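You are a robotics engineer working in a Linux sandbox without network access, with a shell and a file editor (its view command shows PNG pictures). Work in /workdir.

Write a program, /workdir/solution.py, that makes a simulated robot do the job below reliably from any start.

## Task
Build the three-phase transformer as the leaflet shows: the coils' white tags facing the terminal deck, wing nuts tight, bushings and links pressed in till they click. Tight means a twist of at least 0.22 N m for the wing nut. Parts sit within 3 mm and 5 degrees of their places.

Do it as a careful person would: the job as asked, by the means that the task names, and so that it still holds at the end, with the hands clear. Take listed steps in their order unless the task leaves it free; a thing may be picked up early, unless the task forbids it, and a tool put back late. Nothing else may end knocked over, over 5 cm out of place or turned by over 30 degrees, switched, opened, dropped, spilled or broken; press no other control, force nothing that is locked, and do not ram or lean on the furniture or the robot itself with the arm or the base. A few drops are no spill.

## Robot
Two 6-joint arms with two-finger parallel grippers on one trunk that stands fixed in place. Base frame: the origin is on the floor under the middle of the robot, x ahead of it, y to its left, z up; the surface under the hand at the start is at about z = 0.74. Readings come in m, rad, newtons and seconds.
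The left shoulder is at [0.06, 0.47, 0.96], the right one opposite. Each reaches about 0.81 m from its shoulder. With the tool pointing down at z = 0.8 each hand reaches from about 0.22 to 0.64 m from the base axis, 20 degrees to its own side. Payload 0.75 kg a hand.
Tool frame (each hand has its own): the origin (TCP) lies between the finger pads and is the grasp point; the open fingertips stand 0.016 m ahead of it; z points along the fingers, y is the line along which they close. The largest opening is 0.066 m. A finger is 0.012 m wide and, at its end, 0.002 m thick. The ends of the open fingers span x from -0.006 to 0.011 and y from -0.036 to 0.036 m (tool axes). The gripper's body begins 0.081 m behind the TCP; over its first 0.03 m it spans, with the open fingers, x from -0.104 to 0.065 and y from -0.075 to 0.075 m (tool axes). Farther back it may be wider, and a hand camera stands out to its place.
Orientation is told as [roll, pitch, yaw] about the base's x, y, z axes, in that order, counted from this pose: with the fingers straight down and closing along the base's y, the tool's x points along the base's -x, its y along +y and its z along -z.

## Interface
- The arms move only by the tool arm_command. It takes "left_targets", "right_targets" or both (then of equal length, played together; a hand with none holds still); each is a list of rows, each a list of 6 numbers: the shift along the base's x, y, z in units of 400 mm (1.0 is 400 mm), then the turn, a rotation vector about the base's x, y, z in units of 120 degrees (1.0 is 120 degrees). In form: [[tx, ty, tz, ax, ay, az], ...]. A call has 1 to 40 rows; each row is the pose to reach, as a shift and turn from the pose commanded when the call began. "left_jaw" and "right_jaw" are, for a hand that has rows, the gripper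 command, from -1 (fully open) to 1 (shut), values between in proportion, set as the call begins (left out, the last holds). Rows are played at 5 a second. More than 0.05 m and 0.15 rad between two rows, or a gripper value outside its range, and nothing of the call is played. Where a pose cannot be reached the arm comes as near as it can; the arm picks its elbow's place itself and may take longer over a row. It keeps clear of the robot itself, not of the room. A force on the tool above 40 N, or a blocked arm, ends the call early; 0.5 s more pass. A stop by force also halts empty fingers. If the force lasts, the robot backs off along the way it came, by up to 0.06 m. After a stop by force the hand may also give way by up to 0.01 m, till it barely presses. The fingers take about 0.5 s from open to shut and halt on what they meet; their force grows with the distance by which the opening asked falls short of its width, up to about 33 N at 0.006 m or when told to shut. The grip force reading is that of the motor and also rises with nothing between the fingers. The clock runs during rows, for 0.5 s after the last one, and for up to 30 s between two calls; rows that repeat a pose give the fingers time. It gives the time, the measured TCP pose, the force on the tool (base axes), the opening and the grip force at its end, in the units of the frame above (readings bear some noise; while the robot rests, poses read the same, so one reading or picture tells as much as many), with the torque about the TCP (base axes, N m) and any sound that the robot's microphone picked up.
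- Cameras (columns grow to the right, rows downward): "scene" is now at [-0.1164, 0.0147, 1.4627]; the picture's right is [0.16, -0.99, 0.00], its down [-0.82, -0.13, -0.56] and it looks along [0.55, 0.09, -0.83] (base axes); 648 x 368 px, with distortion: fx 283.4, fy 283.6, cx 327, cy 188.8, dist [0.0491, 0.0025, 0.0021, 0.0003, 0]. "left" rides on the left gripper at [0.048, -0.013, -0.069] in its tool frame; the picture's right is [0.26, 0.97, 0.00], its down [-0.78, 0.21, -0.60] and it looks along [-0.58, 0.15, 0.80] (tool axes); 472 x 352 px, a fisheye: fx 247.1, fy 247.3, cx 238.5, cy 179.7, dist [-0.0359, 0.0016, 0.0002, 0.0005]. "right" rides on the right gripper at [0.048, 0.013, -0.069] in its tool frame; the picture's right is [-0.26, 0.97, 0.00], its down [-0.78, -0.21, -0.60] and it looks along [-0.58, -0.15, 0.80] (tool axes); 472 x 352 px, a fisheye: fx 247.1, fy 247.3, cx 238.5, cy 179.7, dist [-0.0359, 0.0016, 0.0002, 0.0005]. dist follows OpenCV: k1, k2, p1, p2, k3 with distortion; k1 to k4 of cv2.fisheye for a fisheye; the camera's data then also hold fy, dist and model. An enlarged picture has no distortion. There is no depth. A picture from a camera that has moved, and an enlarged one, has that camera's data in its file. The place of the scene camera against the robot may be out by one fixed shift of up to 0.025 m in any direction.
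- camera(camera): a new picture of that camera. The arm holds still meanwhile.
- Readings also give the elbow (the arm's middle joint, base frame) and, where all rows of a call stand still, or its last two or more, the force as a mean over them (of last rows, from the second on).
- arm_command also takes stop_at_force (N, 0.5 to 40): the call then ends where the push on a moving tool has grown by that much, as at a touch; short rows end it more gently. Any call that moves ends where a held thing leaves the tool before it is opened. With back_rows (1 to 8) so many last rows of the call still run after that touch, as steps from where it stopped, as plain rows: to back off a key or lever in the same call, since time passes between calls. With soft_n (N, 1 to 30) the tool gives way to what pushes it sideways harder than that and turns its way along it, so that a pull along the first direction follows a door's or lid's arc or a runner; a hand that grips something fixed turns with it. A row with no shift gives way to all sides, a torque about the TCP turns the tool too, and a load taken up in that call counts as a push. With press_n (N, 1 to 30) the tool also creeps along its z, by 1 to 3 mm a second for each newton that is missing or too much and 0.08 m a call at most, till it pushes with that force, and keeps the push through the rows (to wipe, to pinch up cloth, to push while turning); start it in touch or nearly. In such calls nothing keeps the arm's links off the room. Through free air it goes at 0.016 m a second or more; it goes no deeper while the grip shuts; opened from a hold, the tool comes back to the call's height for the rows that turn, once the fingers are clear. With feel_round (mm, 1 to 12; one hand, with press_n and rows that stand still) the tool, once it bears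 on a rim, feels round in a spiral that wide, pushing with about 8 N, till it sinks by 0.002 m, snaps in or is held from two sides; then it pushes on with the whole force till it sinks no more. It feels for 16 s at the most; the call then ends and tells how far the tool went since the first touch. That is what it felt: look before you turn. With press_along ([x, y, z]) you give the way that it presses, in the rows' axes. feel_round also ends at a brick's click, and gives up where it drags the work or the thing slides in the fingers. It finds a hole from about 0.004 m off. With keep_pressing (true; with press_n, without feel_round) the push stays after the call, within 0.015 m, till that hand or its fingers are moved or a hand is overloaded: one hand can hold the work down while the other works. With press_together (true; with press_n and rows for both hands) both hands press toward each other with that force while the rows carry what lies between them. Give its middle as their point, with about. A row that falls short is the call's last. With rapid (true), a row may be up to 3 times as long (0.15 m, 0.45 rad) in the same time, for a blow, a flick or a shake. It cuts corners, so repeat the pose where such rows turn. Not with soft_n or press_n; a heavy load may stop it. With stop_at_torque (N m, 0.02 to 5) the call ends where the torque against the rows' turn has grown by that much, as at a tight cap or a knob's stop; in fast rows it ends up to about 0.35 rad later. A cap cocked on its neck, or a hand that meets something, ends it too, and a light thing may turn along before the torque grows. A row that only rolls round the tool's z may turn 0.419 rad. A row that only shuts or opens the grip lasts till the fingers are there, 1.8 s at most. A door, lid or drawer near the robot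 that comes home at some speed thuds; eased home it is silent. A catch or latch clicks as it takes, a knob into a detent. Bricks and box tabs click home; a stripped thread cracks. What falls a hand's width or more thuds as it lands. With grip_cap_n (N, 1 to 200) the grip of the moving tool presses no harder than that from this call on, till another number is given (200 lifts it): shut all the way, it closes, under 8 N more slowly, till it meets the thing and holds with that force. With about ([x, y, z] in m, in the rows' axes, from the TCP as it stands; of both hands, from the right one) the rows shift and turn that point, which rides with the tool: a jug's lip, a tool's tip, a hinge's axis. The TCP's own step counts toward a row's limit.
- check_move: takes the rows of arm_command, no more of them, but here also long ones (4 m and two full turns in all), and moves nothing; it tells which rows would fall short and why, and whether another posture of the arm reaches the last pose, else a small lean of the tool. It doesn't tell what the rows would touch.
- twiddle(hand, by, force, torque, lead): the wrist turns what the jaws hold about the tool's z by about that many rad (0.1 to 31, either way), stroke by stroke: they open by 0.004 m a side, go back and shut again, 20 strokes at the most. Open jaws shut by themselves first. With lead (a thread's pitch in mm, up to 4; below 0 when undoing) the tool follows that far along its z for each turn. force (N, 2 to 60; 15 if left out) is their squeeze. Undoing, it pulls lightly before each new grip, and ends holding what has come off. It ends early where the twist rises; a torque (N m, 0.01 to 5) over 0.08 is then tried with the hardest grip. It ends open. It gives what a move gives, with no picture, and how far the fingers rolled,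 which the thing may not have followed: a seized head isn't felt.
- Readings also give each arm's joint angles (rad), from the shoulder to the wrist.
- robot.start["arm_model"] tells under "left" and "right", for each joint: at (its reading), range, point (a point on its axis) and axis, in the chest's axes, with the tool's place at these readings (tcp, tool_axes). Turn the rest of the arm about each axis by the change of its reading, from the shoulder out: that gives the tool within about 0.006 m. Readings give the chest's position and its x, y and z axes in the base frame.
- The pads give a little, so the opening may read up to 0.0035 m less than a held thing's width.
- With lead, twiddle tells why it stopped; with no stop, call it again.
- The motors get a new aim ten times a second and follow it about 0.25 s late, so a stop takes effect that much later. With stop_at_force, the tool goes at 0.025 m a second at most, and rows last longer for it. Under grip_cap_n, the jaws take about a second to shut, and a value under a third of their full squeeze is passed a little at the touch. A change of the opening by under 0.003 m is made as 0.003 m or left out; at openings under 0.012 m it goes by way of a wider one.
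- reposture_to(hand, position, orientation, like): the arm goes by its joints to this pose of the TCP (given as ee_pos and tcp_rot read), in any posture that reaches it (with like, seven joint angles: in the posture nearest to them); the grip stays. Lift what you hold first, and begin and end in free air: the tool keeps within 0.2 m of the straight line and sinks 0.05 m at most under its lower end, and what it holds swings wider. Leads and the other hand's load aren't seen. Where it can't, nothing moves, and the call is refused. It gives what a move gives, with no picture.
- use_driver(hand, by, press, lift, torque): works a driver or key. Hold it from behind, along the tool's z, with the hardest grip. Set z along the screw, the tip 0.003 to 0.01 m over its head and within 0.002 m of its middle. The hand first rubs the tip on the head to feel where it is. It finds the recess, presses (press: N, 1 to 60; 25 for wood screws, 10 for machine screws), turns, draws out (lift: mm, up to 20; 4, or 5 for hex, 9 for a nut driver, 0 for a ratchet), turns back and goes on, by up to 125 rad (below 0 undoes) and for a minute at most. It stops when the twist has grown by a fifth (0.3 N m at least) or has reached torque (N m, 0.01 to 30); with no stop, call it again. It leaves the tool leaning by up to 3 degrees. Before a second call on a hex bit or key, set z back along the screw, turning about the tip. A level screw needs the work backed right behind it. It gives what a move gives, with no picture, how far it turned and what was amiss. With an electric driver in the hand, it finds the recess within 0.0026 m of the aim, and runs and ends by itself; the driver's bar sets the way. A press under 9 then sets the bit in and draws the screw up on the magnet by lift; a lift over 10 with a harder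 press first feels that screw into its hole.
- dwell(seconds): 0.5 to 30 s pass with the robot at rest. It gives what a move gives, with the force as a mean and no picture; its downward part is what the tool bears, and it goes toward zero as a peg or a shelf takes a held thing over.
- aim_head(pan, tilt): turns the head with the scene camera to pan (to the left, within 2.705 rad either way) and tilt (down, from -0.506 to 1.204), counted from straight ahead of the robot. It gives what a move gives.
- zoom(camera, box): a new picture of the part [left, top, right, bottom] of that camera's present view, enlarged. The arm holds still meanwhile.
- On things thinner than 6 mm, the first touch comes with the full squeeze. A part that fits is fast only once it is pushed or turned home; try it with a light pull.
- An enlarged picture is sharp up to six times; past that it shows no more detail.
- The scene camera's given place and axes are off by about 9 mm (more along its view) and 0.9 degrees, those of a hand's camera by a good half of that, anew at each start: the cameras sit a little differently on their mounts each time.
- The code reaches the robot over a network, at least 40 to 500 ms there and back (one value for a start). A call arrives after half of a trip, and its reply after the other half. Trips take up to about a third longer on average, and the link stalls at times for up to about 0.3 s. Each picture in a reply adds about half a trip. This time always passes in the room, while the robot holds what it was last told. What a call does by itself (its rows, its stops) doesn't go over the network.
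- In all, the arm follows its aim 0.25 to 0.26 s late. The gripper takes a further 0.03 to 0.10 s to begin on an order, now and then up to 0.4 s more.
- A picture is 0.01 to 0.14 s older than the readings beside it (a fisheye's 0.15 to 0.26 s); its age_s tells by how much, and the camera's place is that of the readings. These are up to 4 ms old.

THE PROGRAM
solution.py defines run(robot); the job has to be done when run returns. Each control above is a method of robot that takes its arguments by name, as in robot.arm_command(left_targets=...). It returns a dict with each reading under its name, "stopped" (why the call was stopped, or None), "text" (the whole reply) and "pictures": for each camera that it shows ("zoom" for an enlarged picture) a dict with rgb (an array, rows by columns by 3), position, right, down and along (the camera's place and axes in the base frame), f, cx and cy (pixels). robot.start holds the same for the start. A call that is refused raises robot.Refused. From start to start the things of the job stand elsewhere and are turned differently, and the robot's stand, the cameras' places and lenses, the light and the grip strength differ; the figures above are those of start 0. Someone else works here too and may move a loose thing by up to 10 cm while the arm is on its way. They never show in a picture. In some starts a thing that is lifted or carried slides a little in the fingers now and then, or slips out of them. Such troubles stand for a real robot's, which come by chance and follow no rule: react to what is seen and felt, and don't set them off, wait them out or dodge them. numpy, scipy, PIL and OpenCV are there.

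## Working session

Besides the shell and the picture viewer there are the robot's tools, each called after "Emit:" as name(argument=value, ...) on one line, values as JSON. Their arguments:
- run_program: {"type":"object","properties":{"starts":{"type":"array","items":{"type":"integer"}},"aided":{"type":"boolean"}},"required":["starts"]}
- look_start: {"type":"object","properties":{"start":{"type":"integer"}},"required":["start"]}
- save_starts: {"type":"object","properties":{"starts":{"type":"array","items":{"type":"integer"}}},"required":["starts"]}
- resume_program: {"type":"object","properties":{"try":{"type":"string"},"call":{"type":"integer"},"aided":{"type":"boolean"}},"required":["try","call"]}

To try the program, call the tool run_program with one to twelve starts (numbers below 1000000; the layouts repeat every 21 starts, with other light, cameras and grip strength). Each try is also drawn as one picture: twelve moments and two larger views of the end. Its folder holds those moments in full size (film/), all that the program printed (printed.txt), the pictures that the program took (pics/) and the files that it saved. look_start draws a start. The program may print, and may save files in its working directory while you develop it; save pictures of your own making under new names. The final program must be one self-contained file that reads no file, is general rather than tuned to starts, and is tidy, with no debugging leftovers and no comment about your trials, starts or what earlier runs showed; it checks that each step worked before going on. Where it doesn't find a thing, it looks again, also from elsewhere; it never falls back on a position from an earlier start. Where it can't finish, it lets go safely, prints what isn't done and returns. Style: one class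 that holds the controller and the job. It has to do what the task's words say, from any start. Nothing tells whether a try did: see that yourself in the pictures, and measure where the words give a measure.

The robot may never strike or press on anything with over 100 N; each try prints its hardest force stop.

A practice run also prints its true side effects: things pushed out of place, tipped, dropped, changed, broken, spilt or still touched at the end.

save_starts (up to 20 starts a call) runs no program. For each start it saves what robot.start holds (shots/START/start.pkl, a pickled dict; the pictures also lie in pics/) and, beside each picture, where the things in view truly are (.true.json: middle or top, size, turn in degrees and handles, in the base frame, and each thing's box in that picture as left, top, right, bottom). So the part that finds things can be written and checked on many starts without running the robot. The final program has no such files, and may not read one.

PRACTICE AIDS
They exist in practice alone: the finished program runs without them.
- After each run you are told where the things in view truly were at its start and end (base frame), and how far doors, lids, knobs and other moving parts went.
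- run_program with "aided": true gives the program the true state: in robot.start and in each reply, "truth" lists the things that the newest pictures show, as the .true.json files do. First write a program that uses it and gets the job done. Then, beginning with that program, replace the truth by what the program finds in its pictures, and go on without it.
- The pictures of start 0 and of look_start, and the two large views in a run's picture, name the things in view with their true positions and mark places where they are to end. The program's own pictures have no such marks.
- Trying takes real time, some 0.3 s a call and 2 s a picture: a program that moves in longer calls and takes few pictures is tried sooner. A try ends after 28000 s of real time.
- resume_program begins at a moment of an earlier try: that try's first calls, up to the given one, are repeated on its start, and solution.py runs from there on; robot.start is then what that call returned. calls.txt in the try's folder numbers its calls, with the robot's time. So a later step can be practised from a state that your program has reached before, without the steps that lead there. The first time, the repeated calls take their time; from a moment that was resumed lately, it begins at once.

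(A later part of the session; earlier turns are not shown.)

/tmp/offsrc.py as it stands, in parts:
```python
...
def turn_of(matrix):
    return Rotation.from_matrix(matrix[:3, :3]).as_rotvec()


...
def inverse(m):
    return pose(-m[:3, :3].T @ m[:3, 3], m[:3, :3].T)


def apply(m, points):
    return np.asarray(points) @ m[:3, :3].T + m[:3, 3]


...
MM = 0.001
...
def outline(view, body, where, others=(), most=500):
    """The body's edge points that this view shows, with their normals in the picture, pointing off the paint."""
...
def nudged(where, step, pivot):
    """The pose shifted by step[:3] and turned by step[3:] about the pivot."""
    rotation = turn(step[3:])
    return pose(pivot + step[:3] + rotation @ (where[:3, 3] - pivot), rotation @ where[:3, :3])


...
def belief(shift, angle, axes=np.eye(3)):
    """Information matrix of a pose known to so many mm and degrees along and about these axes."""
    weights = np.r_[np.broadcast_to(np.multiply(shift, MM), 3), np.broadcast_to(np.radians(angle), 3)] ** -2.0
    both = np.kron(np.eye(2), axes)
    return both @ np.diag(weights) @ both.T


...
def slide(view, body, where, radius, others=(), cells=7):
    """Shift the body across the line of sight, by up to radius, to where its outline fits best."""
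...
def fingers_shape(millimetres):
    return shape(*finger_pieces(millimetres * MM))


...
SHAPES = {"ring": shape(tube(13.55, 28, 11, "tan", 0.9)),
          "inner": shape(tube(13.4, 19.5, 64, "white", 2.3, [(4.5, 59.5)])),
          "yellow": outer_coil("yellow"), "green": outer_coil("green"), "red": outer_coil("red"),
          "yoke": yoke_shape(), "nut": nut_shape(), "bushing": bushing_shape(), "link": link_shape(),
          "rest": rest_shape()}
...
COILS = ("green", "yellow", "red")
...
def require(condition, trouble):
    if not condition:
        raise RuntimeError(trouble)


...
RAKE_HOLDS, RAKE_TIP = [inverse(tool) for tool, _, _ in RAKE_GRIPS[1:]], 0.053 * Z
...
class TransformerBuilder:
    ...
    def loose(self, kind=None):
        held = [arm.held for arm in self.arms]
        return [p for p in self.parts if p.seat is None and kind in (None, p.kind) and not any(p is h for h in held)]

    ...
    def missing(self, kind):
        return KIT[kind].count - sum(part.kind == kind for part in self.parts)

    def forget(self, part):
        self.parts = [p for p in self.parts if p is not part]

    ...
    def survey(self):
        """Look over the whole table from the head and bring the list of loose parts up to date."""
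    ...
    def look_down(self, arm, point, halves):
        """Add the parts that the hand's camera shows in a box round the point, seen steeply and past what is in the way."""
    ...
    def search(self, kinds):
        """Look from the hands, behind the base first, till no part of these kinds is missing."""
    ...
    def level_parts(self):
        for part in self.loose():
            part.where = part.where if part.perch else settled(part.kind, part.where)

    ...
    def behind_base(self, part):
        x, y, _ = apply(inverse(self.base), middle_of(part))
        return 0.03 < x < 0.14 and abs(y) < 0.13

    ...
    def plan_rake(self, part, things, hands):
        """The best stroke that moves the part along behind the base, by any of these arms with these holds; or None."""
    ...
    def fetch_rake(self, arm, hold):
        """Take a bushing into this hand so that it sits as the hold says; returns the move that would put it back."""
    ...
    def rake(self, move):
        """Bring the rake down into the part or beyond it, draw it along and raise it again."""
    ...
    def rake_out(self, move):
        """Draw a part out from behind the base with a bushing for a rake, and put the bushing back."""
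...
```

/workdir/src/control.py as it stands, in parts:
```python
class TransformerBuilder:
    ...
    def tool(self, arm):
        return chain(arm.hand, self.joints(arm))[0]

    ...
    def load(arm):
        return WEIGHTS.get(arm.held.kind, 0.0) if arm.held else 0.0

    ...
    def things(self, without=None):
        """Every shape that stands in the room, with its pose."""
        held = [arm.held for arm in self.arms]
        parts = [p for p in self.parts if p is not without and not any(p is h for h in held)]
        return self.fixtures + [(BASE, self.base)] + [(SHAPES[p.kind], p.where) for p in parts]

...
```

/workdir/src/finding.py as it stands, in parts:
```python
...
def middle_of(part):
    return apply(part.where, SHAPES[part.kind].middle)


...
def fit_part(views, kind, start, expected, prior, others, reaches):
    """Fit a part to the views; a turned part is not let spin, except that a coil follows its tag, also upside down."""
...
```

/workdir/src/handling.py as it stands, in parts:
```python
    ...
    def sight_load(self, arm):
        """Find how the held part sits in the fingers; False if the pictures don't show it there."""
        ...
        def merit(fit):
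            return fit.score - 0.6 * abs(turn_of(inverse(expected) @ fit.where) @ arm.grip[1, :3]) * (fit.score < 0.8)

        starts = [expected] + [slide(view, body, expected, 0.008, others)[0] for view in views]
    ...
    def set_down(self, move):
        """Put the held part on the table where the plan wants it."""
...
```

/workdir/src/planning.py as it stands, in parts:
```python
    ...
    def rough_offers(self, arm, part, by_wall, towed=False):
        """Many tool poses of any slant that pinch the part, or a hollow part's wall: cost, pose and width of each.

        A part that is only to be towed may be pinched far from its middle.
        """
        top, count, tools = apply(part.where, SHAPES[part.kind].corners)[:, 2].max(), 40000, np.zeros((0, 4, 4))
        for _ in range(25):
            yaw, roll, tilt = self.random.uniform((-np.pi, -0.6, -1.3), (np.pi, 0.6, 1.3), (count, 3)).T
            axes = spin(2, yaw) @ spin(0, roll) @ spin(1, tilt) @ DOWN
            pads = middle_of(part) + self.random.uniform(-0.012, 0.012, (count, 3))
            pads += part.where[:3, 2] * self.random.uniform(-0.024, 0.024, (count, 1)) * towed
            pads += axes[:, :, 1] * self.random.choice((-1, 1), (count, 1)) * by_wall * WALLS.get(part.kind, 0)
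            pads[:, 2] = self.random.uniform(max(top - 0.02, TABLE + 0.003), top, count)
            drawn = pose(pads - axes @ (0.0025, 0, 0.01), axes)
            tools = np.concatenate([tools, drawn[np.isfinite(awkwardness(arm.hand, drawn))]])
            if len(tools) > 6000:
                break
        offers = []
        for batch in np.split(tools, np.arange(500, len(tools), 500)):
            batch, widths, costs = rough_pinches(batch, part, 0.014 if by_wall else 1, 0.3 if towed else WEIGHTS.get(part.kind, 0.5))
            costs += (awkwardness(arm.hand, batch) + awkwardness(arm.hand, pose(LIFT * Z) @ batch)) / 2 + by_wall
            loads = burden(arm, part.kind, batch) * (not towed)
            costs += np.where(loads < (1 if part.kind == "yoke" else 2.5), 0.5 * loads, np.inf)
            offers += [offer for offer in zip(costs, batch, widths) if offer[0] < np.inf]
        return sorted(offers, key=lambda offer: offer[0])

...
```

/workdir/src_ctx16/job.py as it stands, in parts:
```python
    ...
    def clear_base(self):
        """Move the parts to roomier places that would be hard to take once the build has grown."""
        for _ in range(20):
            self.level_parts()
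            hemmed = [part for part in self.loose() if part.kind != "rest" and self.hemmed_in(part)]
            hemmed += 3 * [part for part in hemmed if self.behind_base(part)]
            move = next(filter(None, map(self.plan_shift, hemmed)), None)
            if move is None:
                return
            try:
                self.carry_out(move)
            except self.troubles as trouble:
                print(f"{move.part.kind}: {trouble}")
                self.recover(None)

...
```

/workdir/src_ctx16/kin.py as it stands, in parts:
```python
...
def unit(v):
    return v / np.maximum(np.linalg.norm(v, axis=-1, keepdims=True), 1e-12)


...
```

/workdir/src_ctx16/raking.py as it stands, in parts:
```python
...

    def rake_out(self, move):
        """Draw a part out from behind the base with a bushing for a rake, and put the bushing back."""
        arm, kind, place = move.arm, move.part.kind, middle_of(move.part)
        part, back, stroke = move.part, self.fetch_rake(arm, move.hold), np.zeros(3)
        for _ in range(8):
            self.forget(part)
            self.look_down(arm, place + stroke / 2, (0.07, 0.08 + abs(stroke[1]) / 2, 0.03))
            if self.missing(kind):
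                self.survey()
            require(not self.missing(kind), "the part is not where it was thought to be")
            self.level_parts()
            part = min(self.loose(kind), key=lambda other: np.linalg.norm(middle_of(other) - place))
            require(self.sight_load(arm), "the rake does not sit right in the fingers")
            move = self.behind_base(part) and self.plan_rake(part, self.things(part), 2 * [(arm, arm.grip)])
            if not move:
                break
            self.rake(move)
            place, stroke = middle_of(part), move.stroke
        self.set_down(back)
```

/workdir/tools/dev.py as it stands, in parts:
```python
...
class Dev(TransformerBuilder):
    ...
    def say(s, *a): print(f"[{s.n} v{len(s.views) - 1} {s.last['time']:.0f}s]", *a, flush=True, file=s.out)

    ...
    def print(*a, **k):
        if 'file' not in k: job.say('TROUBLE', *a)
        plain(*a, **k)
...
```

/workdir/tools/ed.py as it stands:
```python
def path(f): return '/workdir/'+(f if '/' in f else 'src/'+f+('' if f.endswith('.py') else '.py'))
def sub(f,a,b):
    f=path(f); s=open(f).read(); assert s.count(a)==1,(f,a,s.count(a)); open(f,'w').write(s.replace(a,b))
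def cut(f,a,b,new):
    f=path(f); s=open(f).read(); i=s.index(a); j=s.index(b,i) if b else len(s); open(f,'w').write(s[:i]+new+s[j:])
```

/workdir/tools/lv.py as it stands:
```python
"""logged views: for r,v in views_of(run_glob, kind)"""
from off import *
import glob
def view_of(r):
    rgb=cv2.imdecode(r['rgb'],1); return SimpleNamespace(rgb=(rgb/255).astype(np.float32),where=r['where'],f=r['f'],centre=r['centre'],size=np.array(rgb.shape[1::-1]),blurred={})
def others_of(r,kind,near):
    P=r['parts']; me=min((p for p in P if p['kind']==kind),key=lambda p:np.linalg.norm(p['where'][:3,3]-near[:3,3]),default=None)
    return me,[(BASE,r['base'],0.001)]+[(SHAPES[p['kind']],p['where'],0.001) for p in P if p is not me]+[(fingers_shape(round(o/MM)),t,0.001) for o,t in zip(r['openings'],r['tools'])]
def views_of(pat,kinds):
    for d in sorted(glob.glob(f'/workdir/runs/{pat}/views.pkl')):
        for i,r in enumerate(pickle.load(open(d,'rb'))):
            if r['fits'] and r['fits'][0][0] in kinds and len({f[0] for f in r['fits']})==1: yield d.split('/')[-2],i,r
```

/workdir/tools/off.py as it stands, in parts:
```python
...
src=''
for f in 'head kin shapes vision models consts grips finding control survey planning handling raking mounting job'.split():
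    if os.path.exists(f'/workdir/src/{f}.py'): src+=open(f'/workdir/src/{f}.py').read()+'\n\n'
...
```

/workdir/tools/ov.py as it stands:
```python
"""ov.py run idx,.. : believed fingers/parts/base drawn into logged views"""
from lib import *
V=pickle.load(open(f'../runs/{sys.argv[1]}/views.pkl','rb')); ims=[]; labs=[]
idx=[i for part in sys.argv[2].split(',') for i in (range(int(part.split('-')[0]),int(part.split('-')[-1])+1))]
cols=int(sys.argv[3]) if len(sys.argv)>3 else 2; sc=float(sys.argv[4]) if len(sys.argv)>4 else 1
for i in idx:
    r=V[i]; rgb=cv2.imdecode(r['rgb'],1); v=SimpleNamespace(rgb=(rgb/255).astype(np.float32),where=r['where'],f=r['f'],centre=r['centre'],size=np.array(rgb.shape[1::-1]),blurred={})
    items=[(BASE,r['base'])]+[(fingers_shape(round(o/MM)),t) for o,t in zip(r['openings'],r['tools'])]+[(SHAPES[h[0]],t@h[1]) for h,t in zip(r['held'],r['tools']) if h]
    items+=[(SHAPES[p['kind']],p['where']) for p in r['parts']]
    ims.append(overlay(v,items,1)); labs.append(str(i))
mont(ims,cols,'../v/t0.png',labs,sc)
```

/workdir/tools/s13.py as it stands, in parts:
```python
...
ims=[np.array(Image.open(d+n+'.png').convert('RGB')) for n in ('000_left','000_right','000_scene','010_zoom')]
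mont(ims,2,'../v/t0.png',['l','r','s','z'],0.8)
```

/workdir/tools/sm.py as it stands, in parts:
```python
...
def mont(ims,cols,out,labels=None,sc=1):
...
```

```bash
cd /workdir/tools && python ov.py 038_start95 49,50,51,52,58,59,60,61 4 0.62 2>&1 | tail -3; cat > s18.py <<'E'
from lv import *
V=pickle.load(open('/workdir/runs/038_start95/views.pkl','rb'))
for i in (38,45,50,51,52,59,60,61,68,71,120,121,122,123,124,129):
    r=V[i]; B=inverse(r['base']); nut=min((p for p in r['parts'] if p['kind']=='nut'),key=lambda p:np.linalg.norm(p['where'][:2,3]-(0.62,0.08)))['where']
    h=r['held'][0]; rake=B@r['tools'][0]@h[1]; n=B@nut
    print(i,r['camera'],'nut foot',(n[:3,3]*1000).round(),'axis',n[:3,2].round(2),'x',n[:3,0].round(2),'| tip',(apply(rake,RAKE_TIP)*1000).round(),'axis',rake[:3,2].round(2))
E
python s18.py; sed -n 186,230p ../runs/038_start95/say.txt | grep -v glide | cut -c1-120
```

```text
38 left nut foot [41. 26.  8.] axis [ 0.82 -0.57 -0.  ] x [0.57 0.82 0.  ] | tip [66. 11. 14.] axis [-0.2  -0.59 -0.79]
45 left nut foot [39. 26.  8.] axis [ 0.83 -0.56  0.  ] x [0.56 0.83 0.  ] | tip [ 62. -10.  22.] axis [-0.2  -0.69 -0.7 ]
50 left nut foot [43. 32.  8.] axis [0.53 0.85 0.01] x [-0.85  0.53 -0.  ] | tip [50.  9. 27.] axis [-0.27 -0.61 -0.75]
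51 scene nut foot [43. 32.  8.] axis [0.53 0.85 0.01] x [-0.85  0.53 -0.  ] | tip [51. 45.  6.] axis [-0.28 -0.61 -0.75]
52 left nut foot [43. 32.  8.] axis [0.53 0.85 0.01] x [-0.85  0.53 -0.  ] | tip [51. 44.  7.] axis [-0.28 -0.61 -0.74]
59 left nut foot [47. 37.  8.] axis [ 0.24  0.97 -0.  ] x [-0.97  0.24 -0.  ] | tip [47. 17. 21.] axis [-0.3  -0.63 -0.72]
60 scene nut foot [47. 37.  8.] axis [ 0.24  0.97 -0.  ] x [-0.97  0.24 -0.  ] | tip [51. 35. 11.] axis [-0.24 -0.62 -0.75]
61 left nut foot [47. 37.  8.] axis [ 0.24  0.97 -0.  ] x [-0.97  0.24 -0.  ] | tip [51. 33. 12.] axis [-0.23 -0.62 -0.75]
68 left nut foot [47. 38.  8.] axis [ 0.3   0.95 -0.  ] x [-0.95  0.3   0.  ] | tip [52. 21. 22.] axis [-0.18 -0.33 -0.93]
71 left nut foot [47. 39.  8.] axis [ 0.32  0.95 -0.  ] x [-0.95  0.32 -0.  ] | tip [53. 23. 25.] axis [-0.28 -0.43 -0.86]
120 left nut foot [49. 37.  8.] axis [0.31 0.95 0.  ] x [-0.95  0.31  0.  ] | tip [55. 17. 24.] axis [-0.27 -0.58 -0.77]
121 scene nut foot [49. 37.  8.] axis [0.31 0.95 0.  ] x [-0.95  0.31  0.  ] | tip [54. 36.  8.] axis [-0.26 -0.58 -0.77]
122 left nut foot [49. 37.  8.] axis [0.31 0.95 0.  ] x [-0.95  0.31  0.  ] | tip [54. 35.  8.] axis [-0.26 -0.58 -0.77]
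123 scene nut foot [49. 37.  8.] axis [0.31 0.95 0.  ] x [-0.95  0.31  0.  ] | tip [54. 72.  6.] axis [-0.27 -0.58 -0.77]
124 left nut foot [49. 37.  8.] axis [0.31 0.95 0.  ] x [-0.95  0.31  0.  ] | tip [54. 70.  7.] axis [-0.27 -0.58 -0.77]
129 left nut foot [43. 93.  8.] axis [0.58 0.81 0.  ] x [-0.81  0.58  0.  ] | tip [49. 75. 16.] axis [ 0.21 -0.06 -0.98]
[293 v119 736s]   RAKE nut 4.1 [623.  75. 748.] h-58t37F h-114t39F [ -1. 102.   0.]
[294 v119 760s]        rake [54. 19. 43.] err [-1.3  1.9 -2.7] [ 4.  0. -9.] F [-5.  3. -1.] w 23.0
[295 v119 762s]        rake [54. 19. 22.] err [ 0.8 -0.3  1.5] [-1.  2.  3.] F [ 1. -0.  0.] w 23.0
[296 v120 762s]    part nut 0.81/25 [-2.   0.9 -0.6] [ 3.4 11.3  0.9]
[297 v120 763s]        rake [54. 19. 22.] err [ 0.9 -0.5  2.1] [-4.  4.  8.] F [ 5. -3. -3.] w 23.0
[298 v120 764s]        rake [54. 19. 22.] err [ 0.6 -1.2  2.5] [-4. -0. -2.] F [ 6. -4. -3.] w 23.0
[299 v120 765s]        rake [54. 19. 22.] err [-0.5  0.5  0.4] [ 3.  3. -4.] F [ 6. -3. -2.] w 23.0
[300 v120 766s]        rake [54. 19. 13.] err [-0.9  0.9 -7.5] [4. 8. 2.] F [ 4. -2.  0.] w 23.0
[301 v120 767s]        rake [54. 19.  6.] err [1.9 0.1 4.7] [-0. -7. -1.] F [ 9. -5. -3.] w 23.0
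[302 v120 768s]        rake [54. 19.  6.] err [ 1.8 -1.2  3.4] [-5. -9. -2.] F [1. 0. 1.] w 23.0
[303 v120 769s]        rake [54. 37.  6.] err [ 0.  -0.6  2.1] [-2. -5. -1.] F [ 9. -6. -3.] w 23.0
[306 v122 771s]        rake [54. 55.  6.] err [ 1.7 -1.   1.4] [2. 1. 7.] F [10. -4. -2.] w 23.0
[307 v122 772s]        rake [54. 73.  6.] err [-0.3 -1.5  0.5] [-7. -1. -5.] F [ 9. -4. -3.] w 23.0
[310 v124 774s]        rake [54. 91.  6.] err [-1.3 -1.5  1. ] [ 3. -3. -2.] F [ 8. -4. -2.] w 23.0
[311 v124 775s]        rake [ 54. 109.   6.] err [-2.9  0.3 -4.1] [-1.  9. -5.] F [ 9. -3. -3.] w 23.0
[314 v126 777s]        rake [ 54. 121.   6.] err [-0.2  1.   1.5] [ 1. -7.  2.] F [-9.  4. -0.] w 23.0
[315 v126 779s]        rake [ 54. 121.  41.] err [ 1.6  0.3 -3.9] [7. 8. 3.] F [ 0. -0. -4.] w 23.0
[318 v128 786s]    load True 0.59 4 [0.6 0.8 0.4] [-1.8  2.1 -1.2]
[318 v128 786s]   RAKE nut 4.5 [620. 131. 748.] h-77t36F h-15t13 [-1. 48.  0.]
[319 v128 808s]        rake [53. 74. 37.] err [ 3.6 -2.4  4.7] [ 1. -5.  1.] F [ 1. -0.  1.] w 23.0
[320 v128 810s]        rake [53. 74. 23.] err [-3.   1.7 -5.3] [ 8.  5. -4.] F [-2.  1.  1.] w 23.0
[321 v129 810s]    part nut 0.43/55 [-2.7 -0.6 -2.8] [ 7.5 11.4  0.9]
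[322 v129 812s]        rake [53. 74. 23.] err [ 2.4 -0.6  5.4] [-0. -2.  5.] F [-2.  1. -2.] w 23.0
[323 v129 813s]        rake [53. 74. 23.] err [ 0.  -0.4 -0.1] [-0. -2. -4.] F [ 0. -1. -1.] w 23.0
[326 v131 814s]        rake [53. 74. 23.] err [-0.5  0.  -1.1] [ 1.  1. -1.] F [ 8. -3. -2.] w 23.0
[327 v131 815s]        rake [53. 74. 13.] err [-4.1  1.4 -9.7] [ 8. 19. -3.] F [-7.  3. -0.] w 23.0
[328 v131 816s]        rake [53. 74.  6.] err [1.2 0.3 0.1] [-1. -2.  1.] F [ 3. -1. -3.] w 23.0
[329 v131 817s]        rake [53. 74. -1.] err [ 3.3 -1.3  6. ] [ -7. -13.  -3.] F [1. 0. 0.] w 23.0
[330 v131 818s]        rake [53. 74. -1.] err [ 2.  -0.5  1.4] [-5. -6.  4.] F [ 2. -1.  1.] w 23.0
[331 v131 820s]        rake [53. 92. -1.] err [ 0.6 -0.8  2.6] [-7.  1.  0.] F [10. -3. -4.] w 23.0
[334 v133 821s]        rake [ 53. 110.  -1.] err [ 0.6 -1.  -0.2] [ 1. -3. -2.] F [ 9. -3. -2.] w 23.0
[335 v133 822s]        rake [ 53. 122.  -1.] err [-0.5  0.6 -0. ] [ 3.  1. -0.] F [ 8. -3. -2.] w 23.0
[338 v135 825s]        rake [ 53. 122.  34.] err [0.5 0.8 0.2] [-1. -1.  6.] F [ 3. -2. -3.] w 23.0
[341 v137 831s]    load True 0.59 4 [-0.1 -0.1  0.4] [ 0.4 -0.   0.3]
[343 v138 842s]    load True 0.59 4 [ 0.1 -0.  -0.4] [-0.3  0.  -0.2]
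[348 v139 848s]    part bushing 0.64/141 [-5.4 -2.   0.2] [ 0.  -0.  -0.9]
```

View /workdir/v/t0.png

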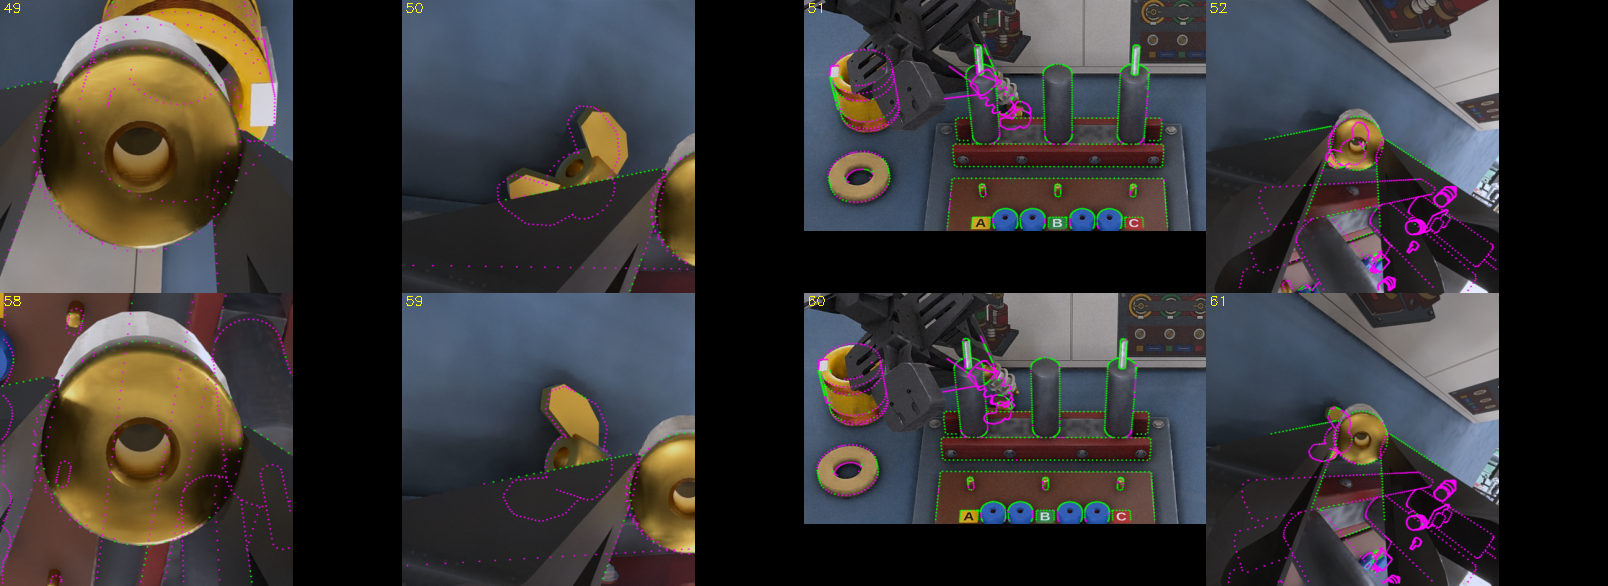

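```bash
cd /workdir/tools && cat > s18.py <<'E'
from lv import *
V=pickle.load(open('/workdir/runs/038_start95/views.pkl','rb'))
g0=V[35]['held'][0][1]; body=SHAPES['bushing']
for i in (33,35,37,44,49,58,67,70,119,128):
    r=V[i]; v=view_of(r); tool=r['tools'][0]; oth=[(fingers_shape(round(r['openings'][0]/MM)),tool,0.001)]; out=[]
    g=r['held'][0][1] if i>100 else g0
    for a in np.radians(np.arange(-20,21,5)):
        w=nudged(tool@g,np.r_[0,0,0,a*tool[:3,1]],apply(tool,0.008*Z)); w=slide(v,body,w,0.005,oth)[0]
        f=fit_part([v],'bushing',w,w,belief((4,1,4),(2,0.1,2),tool[:3,:3]),oth,(20,14,10,7,5,4,3)); out.append(f'{f.score:.2f}')
    print(i,*out,'| logged',[round(f[2],2) for f in r['fits']][:8])
E
python s18.py
```

```text
33 0.29 0.27 0.28 0.33 0.64 0.55 0.37 0.30 0.21 | logged [np.float64(0.59), np.float64(0.59), np.float64(0.61), np.float64(0.61)]
35 0.33 0.30 0.34 0.40 0.69 0.40 0.50 0.37 0.26 | logged [np.float64(0.7), np.float64(0.7), np.float64(0.7), np.float64(0.7)]
37 0.30 0.27 0.27 0.36 0.70 0.50 0.37 0.31 0.22 | logged [np.float64(0.69), np.float64(0.69), np.float64(0.7), np.float64(0.7)]
44 0.27 0.29 0.33 0.38 0.50 0.71 0.43 0.29 0.23 | logged [np.float64(0.7), np.float64(0.7), np.float64(0.51), np.float64(0.51)]
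49 0.26 0.27 0.26 0.34 0.37 0.46 0.47 0.42 0.59 | logged [np.float64(0.5), np.float64(0.5), np.float64(0.45), np.float64(0.45), np.float64(0.23), np.float64(0.39), np.float64(0.61), np.float64(0.61)]
58 0.27 0.26 0.24 0.37 0.43 0.50 0.47 0.43 0.58 | logged [np.float64(0.49), np.float64(0.49), np.float64(0.45), np.float64(0.45), np.float64(0.28), np.float64(0.43), np.float64(0.61), np.float64(0.61)]
67 0.26 0.21 0.27 0.37 0.48 0.52 0.48 0.44 0.59 | logged [np.float64(0.45), np.float64(0.45), np.float64(0.46), np.float64(0.46), np.float64(0.21), np.float64(0.45), np.float64(0.6), np.float64(0.22)]
70 0.20 0.22 0.23 0.37 0.38 0.44 0.42 0.35 0.36 | logged [np.float64(0.42), np.float64(0.42), np.float64(0.43), np.float64(0.43), np.float64(0.25), np.float64(0.49), np.float64(0.47), np.float64(0.47)]
119 0.30 0.28 0.27 0.28 0.51 0.63 0.51 0.40 0.30 | logged [np.float64(0.64), np.float64(0.64), np.float64(0.51), np.float64(0.51)]
128 0.26 0.23 0.24 0.36 0.47 0.61 0.66 0.36 0.23 | logged [np.float64(0.59), np.float64(0.59), np.float64(0.46), np.float64(0.46)]
```

```bash
cd /workdir/tools && cat > s19.py <<'E'
from lv import *
import re
ims=[];lab=[]
for d in sorted(glob.glob('/workdir/runs/03[1-8]_start*/say.txt')):
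    V=pickle.load(open(d[:-7]+'views.pkl','rb'))
    for l in open(d):
        m=re.search(r' v(\d+) .* load (\w+)',l)
        if not m: continue
        i=int(m.group(1)); i-=V[i]['camera']=='scene'; r=V[i]; a=['left','right'].index(r['camera']); kind,grip=r['held'][a]; ex=r['tools'][a]@grip
        F=[(f[2],abs(turn_of(inverse(ex)@f[1])@grip[1,:3]),f[1]) for f in r['fits']]
        if kind in COILS or not F: continue
        old=max(F,key=lambda f:f[0]-0.6*f[1]*(f[0]<0.8)); new=max(F,key=lambda f:f[0]-0.6*min(f[1],0.17)*(f[0]<0.8))
        if abs(old[1]-new[1])>0.05 and new[0]>0.4:
            print(len(ims),d.split('/')[-2],i,kind,f'{old[0]:.2f}/{old[1]:.2f} -> {new[0]:.2f}/{new[1]:.2f}')
            v=view_of(r); im=np.ascontiguousarray((v.rgb*255).astype(np.uint8)); oth=[(fingers_shape(round(r['openings'][a]/MM)),r['tools'][a],0.001)]
            for f,c in ((old,(255,0,255)),(new,(0,255,0))):
                for p in outline(v,SHAPES[kind],f[2],oth).pixels: cv2.circle(im,tuple(p.round().astype(int)),2,c,-1)
            ims.append(im); lab.append(len(lab))
mont(ims[:20],5,'../v/t0.png',lab,0.5)
E
python s19.py | head -40
```

```text
0 033_start15 215 link 0.46/0.04 -> 0.54/0.46
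1 035_start14 34 bushing 0.31/0.00 -> 0.44/0.34
2 038_start95 49 bushing 0.45/0.00 -> 0.61/0.29
3 038_start95 58 bushing 0.45/0.00 -> 0.61/0.29
4 038_start95 67 bushing 0.46/0.00 -> 0.60/0.29
5 038_start95 81 bushing 0.44/0.00 -> 0.56/0.36
```

View /workdir/v/t0.png

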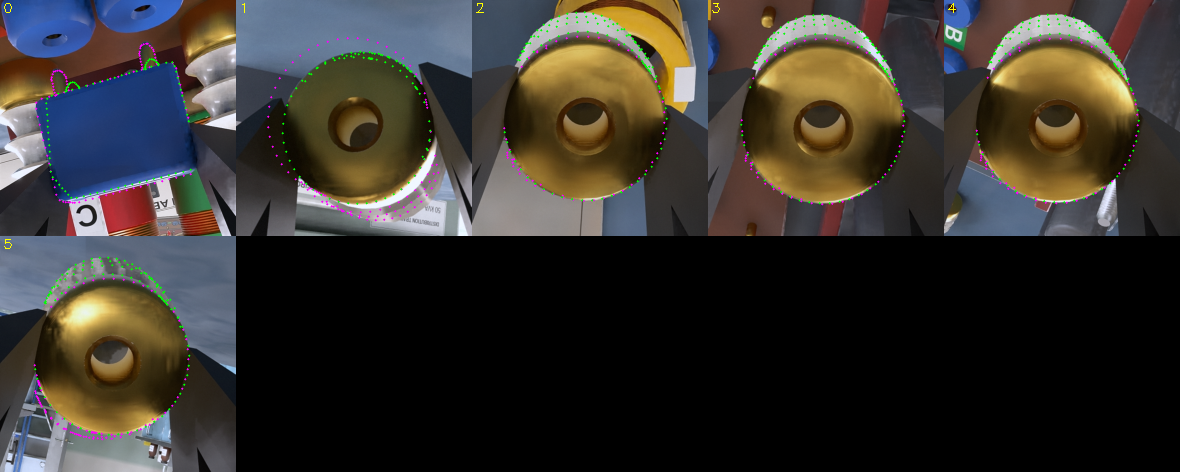

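```bash
cd /workdir/tools && cat > e_.py <<'E'
from ed import *
sub('handling','''            return fit.score - 0.6 * abs(turn_of(inverse(expected) @ fit.where) @ arm.grip[1, :3]) * (fit.score < 0.8)
''','''            pitch = abs(turn_of(inverse(expected) @ fit.where) @ arm.grip[1, :3])
            return fit.score - 0.6 * min(pitch, 0.17) * (fit.score < 0.8)
''')
cut('raking','    def rake_out(',None,'''    def rake_out(self, move):
        """Draw a part out from behind the base with a bushing for a rake, which is put back once it has slipped."""
        arm, kind, place = move.arm, move.part.kind, middle_of(move.part)
        part, back, stroke, misses = move.part, self.fetch_rake(arm, move.hold), np.zeros(3), -1
        hold = arm.grip
        while True:
            self.forget(part)
            for _ in range(2):
                if self.missing(kind):
                    self.look_down(arm, place + stroke / 2, (0.07, 0.08 + abs(stroke[1]) / 2, 0.03))
            if self.missing(kind):
                self.survey()
            require(not self.missing(kind), "the part is not where it was thought to be")
            self.level_parts()
            part = min(self.loose(kind), key=lambda other: np.linalg.norm(middle_of(other) - place))
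            misses += (middle_of(part) - place) @ unit(stroke) < 0.012
            firm = self.sight_load(arm) and arm.grip[:3, 2] @ hold[:3, 2] > np.cos(0.2) and misses < 4
            move = firm and self.behind_base(part) and self.plan_rake(part, self.things(part), 2 * [(arm, arm.grip)])
            if not move:
                break
            self.rake(move)
            place, stroke = middle_of(part), move.stroke
        self.set_down(back)
''')
sub('job','''        for _ in range(20):
            self.level_parts()''','''        for _ in range(25):
            self.level_parts()''')
E
python e_.py; grep -n "def unit" -A3 ../src/kin.py; cat ../src/mounting.py
```

```text
37:def unit(v):
38-    return v / np.maximum(np.linalg.norm(v, axis=-1, keepdims=True), 1e-12)
39-
40-
    # ------------------------------------------------------------ putting parts on the base

    def sight_seat(self, arm, place):
        """The base's pose as the hand's camera sees it round this seat."""
        middle = apply(self.base @ place.where, (0, 0, place.mouth / 2 - 0.015))
        view = self.hand_view(arm, middle + 0.38 * np.linalg.norm(middle - (self.tool(arm) @ arm.lens)[:3, 3]) * CUBE)
        found = refine([view], BASE, self.base, self.base, belief(1.5, 0.5), self.blockers(BASE), (12, 9, 6, 4, 3, 3))
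        return found.where if found.score > 0.4 and found.support > 25 else self.base

    def height(self, arm, goal):
        return self.tool(arm)[2, 3] - goal[2, 3]

    def clicked(self, heard):
        """Whether, after so many sounds, something has snapped home and not popped out again."""
        since = "".join(self.sounds[heard:]).split("pop")[-1]
        return "snap" in since or "click" in since

    def press(self, arm, goal, forces, floor=-1.0):
        """Bear down over the goal with these forces in turn; True once the part snaps or sinks below the floor."""
        aim, heard = goal.copy(), len(self.sounds)
        for force in forces:
            aim[:2, 3] += np.clip(0.5 * (goal - self.tool(arm))[:2, 3], -0.0006, 0.0006)
            aim[2, 3] = self.tool(arm)[2, 3]
            stopped = self.follow(arm, [solve_arm(arm.hand, aim)], press=force, touching=True, rest=2)
            home = self.height(arm, goal) < floor or self.clicked(heard)
            if home or stopped:
                break
        for share in (0.5, 0.01):
            self.follow(arm, [self.joints(arm)], press=share * force, touching=True, rest=0)
        return home or self.height(arm, goal) < floor or self.clicked(heard)

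    def thread(self, move, place, depth, tried=0):
        """Get the held part that deep into the mouth of its seat; returns the tool's pose with the part fully home."""
        arm, way = move.arm, move.release.where
        put = pose(-move.release.gap * Z) @ move.put
        goal = self.tool_for(arm, self.base @ way, put, place.copies)
        if self.height(arm, goal) < place.mouth and np.linalg.norm((goal - self.tool(arm))[:2, 3]) < 0.012:
            return goal
        heavy = self.overtaxed(arm, solve_arm(arm.hand, pose(place.rise * Z) @ goal), 0.3)
        inward = unit((SHOULDER[arm.hand] - goal[:3, 3]) * [1, 1, 0]) * heavy
        hover = pose((place.rise + HOVER) * Z + 0.007 * inward) @ goal
        require(self.travel(arm, solve_arm(arm.hand, hover)), "no way to the seat")
        if heavy or place.rise > place.mouth:
            require(self.sight_load(arm), "the part does not sit right in the fingers")
            goal = self.tool_for(arm, self.base @ way, put, place.copies)
        for attempt in range(tried, tried + 9):
            self.glide(arm, pose((place.mouth + 0.007) * Z + 0.002 * inward) @ goal, 0.006)
            require(self.sight_load(arm), "the part does not sit right in the fingers")
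            goal = self.tool_for(arm, self.sight_seat(arm, place) @ way, put, place.copies)
            spread = (0.0014 if place.kind == "link" else 0.0007) * np.sqrt(max(attempt - 1, 0))
            aside = pose(spin(2, 2.4 * attempt) @ X * spread * (1, 0.7, 0))
            for _ in range(3):
                require(self.glide(arm, pose((place.mouth + 0.003) * Z) @ aside @ goal, 0.005), "the seat is out of reach")
                if np.linalg.norm((aside @ goal - self.tool(arm))[:2, 3]) < 0.0009:
                    break
            self.glide(arm, pose((place.mouth - depth - 0.002) * Z) @ aside @ goal, 0.003, touching=True)
            floor = place.mouth - depth
            if self.height(arm, goal) < floor or self.press(arm, aside @ goal, (3, 6), floor):
                return goal
        raise RuntimeError("the part does not go in")

    def slip_on(self, move, place):
        """Lower a ring, a coil or the yoke onto the limbs as far as the hand can go, and let it go."""
        arm, gap = move.arm, move.release.gap
        goal = self.thread(move, place, min(0.005, place.mouth - gap - 0.002))
        self.glide(arm, pose((gap + 0.001) * Z) @ goal, 0.005, touching=True)
        floor = min(gap + 0.005, place.mouth - 0.003)
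        require(self.height(arm, goal) < floor or self.press(arm, goal, (3, 6), floor)
                or self.height(arm, goal) < place.mouth - 0.01, "the part does not slide down")
        self.let_go(arm)

    def press_in(self, move, place):
        """Press a bushing or a link home till it clicks, and let it go; a link that does not click is drawn out again."""
        arm, heard = move.arm, len(self.sounds)
        for tried, most in enumerate((25, 28, 31) if place.kind == "link" else (28,)):
            if tried:
                self.hoist(arm, place.rise + HOVER)
            goal = self.thread(move, place, 0.003, tried)
            if not self.clicked(heard):
                self.press(arm, goal, np.arange(4, most + 1, 3))
            place.fast = self.clicked(heard)
            if place.fast:
                break
        require(place.fast or place.kind == "bushing", "the part does not click")
        self.let_go(arm)

    # ------------------------------------------------------------ wing nuts

    def swing(self, arm, tool, pivot, angle):
        """Tool poses that turn this one about the upright through the pivot by the angle, or as far as the arm can."""
        tools, things = [tool], self.things()
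        while (len(tools) - 1) * 0.07 < abs(angle):
            ahead = nudged(tools[-1], np.r_[0, 0, 0, 0, 0, np.sign(angle) * 0.07], pivot)
            step = np.abs(solve_arm(arm.hand, ahead) - solve_arm(arm.hand, tools[-1])).max()
            if (awkwardness(arm.hand, np.array([ahead, pose(0.025 * Z) @ ahead])).max() > 1.2 or step > 0.4
                    or self.room(arm, solve_arm(arm.hand, ahead), 0.046, things, 0.002)[0] < 0):
                break
            tools.append(ahead)
        return tools

    def start_nut(self, move, place):
        """Set a wing nut on its stud and give it a first turn."""
        arm, pivot = move.arm, (self.base @ place.where)[:3, 3]
        move.put = self.swing(arm, pose(0.005 * Z) @ move.put, pivot, 0.7)[-1]
        goal = self.thread(move, place, 0.002)
        start = pose((self.height(arm, goal) - 0.002) * Z) @ goal
        self.follow(arm, list(solve_arm(arm.hand, np.array(self.swing(arm, start, pivot, -1.6)))), touching=True)
        self.let_go(arm)

    def best_stroke(self, nut, pivot):
        """The arm, headings and tool poses of the longest clockwise stroke of the fingers round a nut."""
        things, offers = self.things(nut), []
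        for arm, tilt, rise, flip in product(self.arms, np.radians(np.arange(30, 60, 5)), (0, 0.4), (0, np.pi)):
            radial = np.arctan2(*(pivot - SHOULDER[arm.hand])[1::-1])
            turns = np.radians(np.arange(78, -79, -6))
            tools = (pose(pivot + 0.015 * Z, aimed(radial + turns, np.minimum(tilt + rise * np.abs(turns), 1.25))
                          @ spin(2, flip)) @ pose((-0.0025, 0, -0.004)))
            q = solve_arm(arm.hand, tools)
            costs = awkwardness(arm.hand, tools, 0.06)
            good = np.isfinite(costs) & (q[:, 2] - ELBOW_SET > 0.38)
            for i in np.nonzero(good)[0]:
                good[i] = self.room(arm, q[i], 0.048, things, 0.002)[0] > 0
            joined = good[1:] & good[:-1] & (np.abs(np.diff(q, axis=0)).max(1) < 0.6)
            run = max(np.split(np.arange(len(turns)), np.nonzero(~joined)[0] + 1), key=len)
            if len(run) > 3:
                offers.append((min(len(run), 22) - 3 * costs[run].mean() - 8 * rise - 2 * tilt - flip, arm,
                               radial + turns[run], tools[run]))
        require(offers, "the nut is out of reach")
        return max(offers, key=lambda offer: offer[0])[1:]

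    def sight_nut(self, arm, nut, pivot):
        """Find the turn and the height of a nut on the stud through the pivot; True if the hand's camera shows it."""
        view, others = self.hand_view(arm, middle_of(nut) + 0.022 * CUBE), self.blockers(nut)
        starts = [pose((*place[:2], nut.where[2, 3]), spin(2, yaw))
                  for place, yaw in product((pivot, nut.where[:3, 3]), np.arange(8) * np.pi / 8)]
        found = max((fit_part([view], "nut", start, start, belief((1, 1, 2), (1, 1, 20)), others, (24, 16, 10, 6, 4, 3))
                     for start in starts), key=lambda fit: fit.score)
        if found.score > 0.4:
            nut.where = found.where
        return found.score > 0.4

    def twist(self, arm, pivot):
        """The twist with which the hand turns what it grips clockwise about the upright through the pivot."""
        return (arm.torque + np.cross(self.tool(arm)[:3, 3] - pivot, arm.force))[2]

    def stroke(self, arm, tools, pivot, low):
        """Grip the nut and turn it through these tool poses, in short steps if it is low; True if it resists as tight."""
        self.set_jaws(arm, 0.0)
        ahead, stopped = list(solve_arm(arm.hand, tools[1:])), None
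        while ahead and not stopped and self.twist(arm, pivot) < TIGHT:
            count = 1 if self.twist(arm, pivot) > 0.17 else 2 if low else 7
            stopped, ahead = self.follow(arm, ahead[:count], touching=True), ahead[count:]
        tight = self.twist(arm, pivot) > TIGHT - 0.03 and abs(self.height(arm, tools[0])) < 0.004
        self.set_jaws(arm, 0.048)
        return tight

    def run_down(self, nut, place):
        """Turn a nut that sits on its stud down, stroke by stroke, till it is tight."""
        pivot = (self.base @ place.where)[:3, 3]
        arm, headings, sweep = self.best_stroke(nut, pivot)
        self.make_room(arm)
        self.set_jaws(arm, 0.048)
        over = pose(0.025 * Z) @ sweep[len(sweep) // 2]
        require(self.travel(arm, solve_arm(arm.hand, over)) and self.glide(arm, pose(-0.017 * Z) @ over, 0.008),
                "no way to the nut")
        turned, lost, tight = 0.0, 0, False
        while turned < 24 * np.pi:
            lost = 0 if self.sight_nut(arm, nut, pivot) else lost + 1
            require(lost < 3, "the nut is not on its stud")
            height = np.clip(nut.where[2, 3] - pivot[2], 0, 0.006)
            place.fast = tight and height < 0.0025
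            if place.fast:
                break
            tools = pose((0.6 * height + 0.0005) * Z) @ sweep
            wings = wrap(2 * (heading_of(nut.where) - headings)) / 2
            first = np.argmin((wings[:-3] > -1.25) & (wings[:-3] < -0.35))
            at = np.argmin(np.linalg.norm(tools - self.tool(arm), axis=(1, 2)))
            back = tools[np.linspace(at, first, abs(at - first) + 1).round().astype(int)]
            self.follow(arm, list(solve_arm(arm.hand, pose(0.006 * Z) @ back)), rest=0)
            tight = self.settle(arm, tools[first], 0.002) and self.stroke(arm, tools[first:], pivot, height < 0.0025)
            turned += max(headings[first] - headings[-1], 1.0)
        self.glide(arm, pose(0.025 * Z) @ self.tool(arm), 0.008)
        require(place.fast, "the nut does not come tight")
```

```bash
cd /workdir/tools && python - <<'E'
from ed import *
sub('raking','        while True:\n            self.forget(part)','        for _ in range(10):\n            self.forget(part)')
E
sed -n '353,381p;412,456p' ../runs/038_start95/say.txt | cut -c1-150
```

```text
[610 v246 1383s] MOVE inner right seat d0 L0 2.7 [344.  -9. 772.] h150t45F h16t45F [573. -40. 785.] w39 a0 M11.0/12.2
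[613 v247 1392s]    part inner 0.81/150 [ 0.1 -1.3 -3.7] [-0.  -0.2  0. ]
[614 v247 1394s]      glide True err [ 2.7 -0.9  2.1] [ 5. -1. -3.] F [1. 0. 1.] w 54.7
[615 v248 1394s]    part inner 0.80/148 [-0.4 -0.4 -0.3] [ 0. -0. -0.]
[616 v248 1396s]      glide True err [ 0.1 -0.9 -1.4] [-1.  3.  2.] F [-3. -2.  2.] w 54.7
[617 v248 1398s]      shut w 37.8 g 33.1 T [ 0.07 -0.06 -0.01]
[618 v248 1400s]      glide True err [-0.1 -0.8  1.7] [-4. -2. -1.] F [ 1. -0. -5.] w 37.8
[619 v249 1400s]    load True 0.72 4 [ 0.7 -0.1 -0.1] [ 0.2 -0.   0.2]
[622 v250 1411s]    load True 0.75 4 [-0.  0.  0.] [-0. -0. -0.]
[623 v250 1413s]      glide True err [-0.7  1.3  2. ] [ 3. -1.  1.] F [ 0.  0. -0.] w 37.8
[624 v251 1413s]    load True 0.75 4 [ 0.   0.  -0.1] [ 0. -0.  0.]
[625 v252 1413s]    seat 0.83/287 [-0.1 -3.  -1.9] [-0.1 -0.2 -0.2]
[626 v252 1415s]      glide True err [-1.1  0.6 -0.7] [ 3.  4. -1.] F [ 1.  1. -0.] w 37.8
[627 v252 1416s]      glide True err [1.1 0.8 1.6] [ 2. -7. -1.] F [-3. -4. -2.] w 37.8
[628 v252 1417s]      glide True err [ 0.6 -0.7 -0.9] [-0.  3.  1.] F [ 6.  6. -3.] w 37.8
[629 v252 1418s]      glide True err [ 2.  -1.   6.8] [  2. -13.  -5.] F [-3. -4.  6.] w 37.8
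[629 v252 1418s]     press from 66.8
[630 v252 1420s]        push 3 [ 1.7 -1.1 66.8] [  1. -12.  -8.] F [-0. -1.  4.] w 37.8
[631 v252 1421s]        push 6 [ 1.4 -1.5 66.6] [ -0.  -9. -12.] F [1. 0. 6.] w 37.8
[633 v252 1422s]     press False to 66.5
[634 v252 1424s]      glide True err [-0.9  0.6  0.3] [ 0. -4.  3.] F [ 1.  0. -4.] w 37.8
[635 v253 1424s]    load True 0.72 4 [-0.  -0.1 -0.1] [ 0.1 -0.4  0.1]
[636 v254 1424s]    seat 0.83/279 [ 0.  -2.8 -1.8] [-0.1 -0.2 -0.2]
[637 v254 1425s]      glide True err [ 0.2  0.2 -0.1] [0. 1. 1.] F [-4. -3. -1.] w 37.8
[638 v254 1426s]      glide True err [-0.5  1.5  0.8] [ 4.  4. -2.] F [2. 1. 0.] w 37.8
[639 v254 1430s]      glide True err [-0.6  1.7  1.1] [ 0. -5.  2.] F [1. 3. 1.] w 37.8
[641 v254 1434s]      glide True err [ 0.2 -1.4 -1.4] [-3.  3. -2.] F [ 4.  4. -2.] w 55.8
[644 v255 1443s] INSPECT inner False 0.42 [0. 0. 0.] [0. 0. 0.] []
[644 v255 1443s] TROUBLE inner: the part does not sit right
[916 v371 2220s] MOVE green left seat d0 L0 4.0 [589. 418. 768.] h104t35F h-74t35F [572.  28. 785.] w58 a0 M11.6/12.2
[919 v372 2224s]    part green 0.65/179 [-2.3  0.7 -4.3] [ 0.2  0.1 -0.3]
[920 v372 2227s]      glide True err [ 0.2 -0.6  1.1] [-0. -5.  0.] F [12. -4. -1.] w 65.9
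[921 v373 2227s]    part green 0.59/122 [-1.1  0.4 -0.6] [ 1.6 -0.4  0.9]
[922 v373 2229s]      glide True err [-1.7  0.3 -4.6] [ 1.  7. -1.] F [ 4. -2.  1.] w 65.9
[923 v373 2230s]      glide True err [ 1.7 -0.4  4.5] [ 1. -1.  2.] F [-0. -0. -2.] w 65.9
[924 v373 2231s]      shut w 57.2 g 32.9 T [0.03 0.01 0.01]
[925 v373 2232s]      glide True err [ 0.1 -0.2  2.4] [0. 1. 7.] F [ 2. -1. -6.] w 57.2
[926 v374 2232s]    load True 0.56 8 [ 0.4 -1.1 -0.1] [ 3.9 -0.   1.6]
[929 v375 2243s]    load True 0.58 8 [ 0.  -0.1  0.1] [0.1 0.  0. ]
[930 v375 2245s]      glide True err [ 0.2  2.7 -8.4] [16. 14. -2.] F [-8.  6. -3.] w 57.2
[931 v376 2245s]    load True 0.59 8 [ 0. -0.  0.] [0.  0.  0.1]
[932 v377 2245s]    seat 0.65/298 [-0.8  0.1 -2.2] [-0.4 -0.  -0.6]
[933 v377 2246s]      glide True err [ 1.9 -1.1 -3.5] [-9.  3.  2.] F [ 5. -4.  3.] w 57.2
[934 v377 2247s]      glide True err [ 1.8  2.1 -4.2] [14.  7. 14.] F [-4.  2. -3.] w 57.2
[935 v377 2248s]      glide True err [ 1.1 -1.  -1.2] [-2. -4. -8.] F [ 8. -4. -3.] w 57.2
[936 v377 2250s]      glide True err [ 0.6 -0.7  6.7] [-10.  -3.  -5.] F [ 6. -5.  4.] w 57.2
[936 v377 2250s]     press from 63.7
[937 v377 2251s]        push 3 [-1.2  1.4 64.2] [-3.  4. -9.] F [10. -6.  4.] w 57.2
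[938 v377 2252s]        push 6 [-3.1  3.1 64.8] [ 9. 17. -6.] F [-8.  5. -2.] w 57.2
[940 v377 2254s]     press False to 68.7
[941 v377 2255s]      glide True err [ 2.2 -0.3  4.1] [-5. -1.  4.] F [ 4. -3. -2.] w 57.2
[942 v378 2255s]    load True 0.58 8 [ 0.6 -0.   0.1] [ 0.4  1.4 -0.2]
[943 v379 2255s]    seat 0.73/304 [-0.9  0.2 -2. ] [-0.5  0.  -0.5]
[944 v379 2256s]      glide True err [-1.   1.9  8.7] [-4.  1.  9.] F [-6.  5. -3.] w 57.2
[945 v379 2258s]      glide True err [ 0.8 -0.3 -0.1] [-0. -2. -6.] F [-3.  2. -3.] w 57.2
[945 v379 2258s]      glide False err [ 0.8 -0.3  9.9] [-0. -2. -6.] F [-3.  2. -3.] w 57.2
[945 v379 2258s]     press from 66.9
[946 v379 2259s]        push 3 [-0.2  0.2 63.8] [ 0. -5. -7.] F [ 6. -4.  6.] w 57.2
[947 v379 2260s]        push 6 [-1.7  1.  63.8] [ 6. -0. -7.] F [-5.  3.  4.] w 57.2
[949 v379 2262s]     press False to 63.9
[950 v379 2263s]      glide True err [ 1.  0. -7.] [0. 3. 0.] F [ 4. -2. -0.] w 56.9
[951 v380 2263s]    load True 0.59 8 [ 0.  -0.1 -0.2] [ 0.5  0.  -0.6]
[952 v381 2263s]    seat 0.64/287 [ 0.6 -0.9 -2.3] [-0.4  0.  -0.6]
[952 v381 2263s]      glide False err [-2.4  1.7 -2.3] [-3.  1. 14.] F [ 4. -2. -0.] w 56.9
[952 v381 2263s]      glide False err [ -0.    0.  -16.6] [0. 0. 0.] F [ 4. -2. -0.] w 56.9
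[952 v381 2263s]      glide False err [ -0.    0.  -16.6] [0. 0. 0.] F [ 4. -2. -0.] w 56.9
[952 v381 2263s]      glide False err [ -0.    0.  -16.6] [0. 0. 0.] F [ 4. -2. -0.] w 56.9
[952 v381 2263s] TROUBLE green: the hand did not rise
[952 v381 2263s]   put away, strength 12.2
[952 v381 2263s]   travel failed
[952 v381 2263s]   put away, strength 12.2
[952 v381 2263s]   travel failed
[952 v381 2263s] TROUBLE lower
[955 v381 2271s]      glide True err [-1.2  1.3  6.3] [1. 3. 2.] F [ 4. -4. -1.] w 65.9
```

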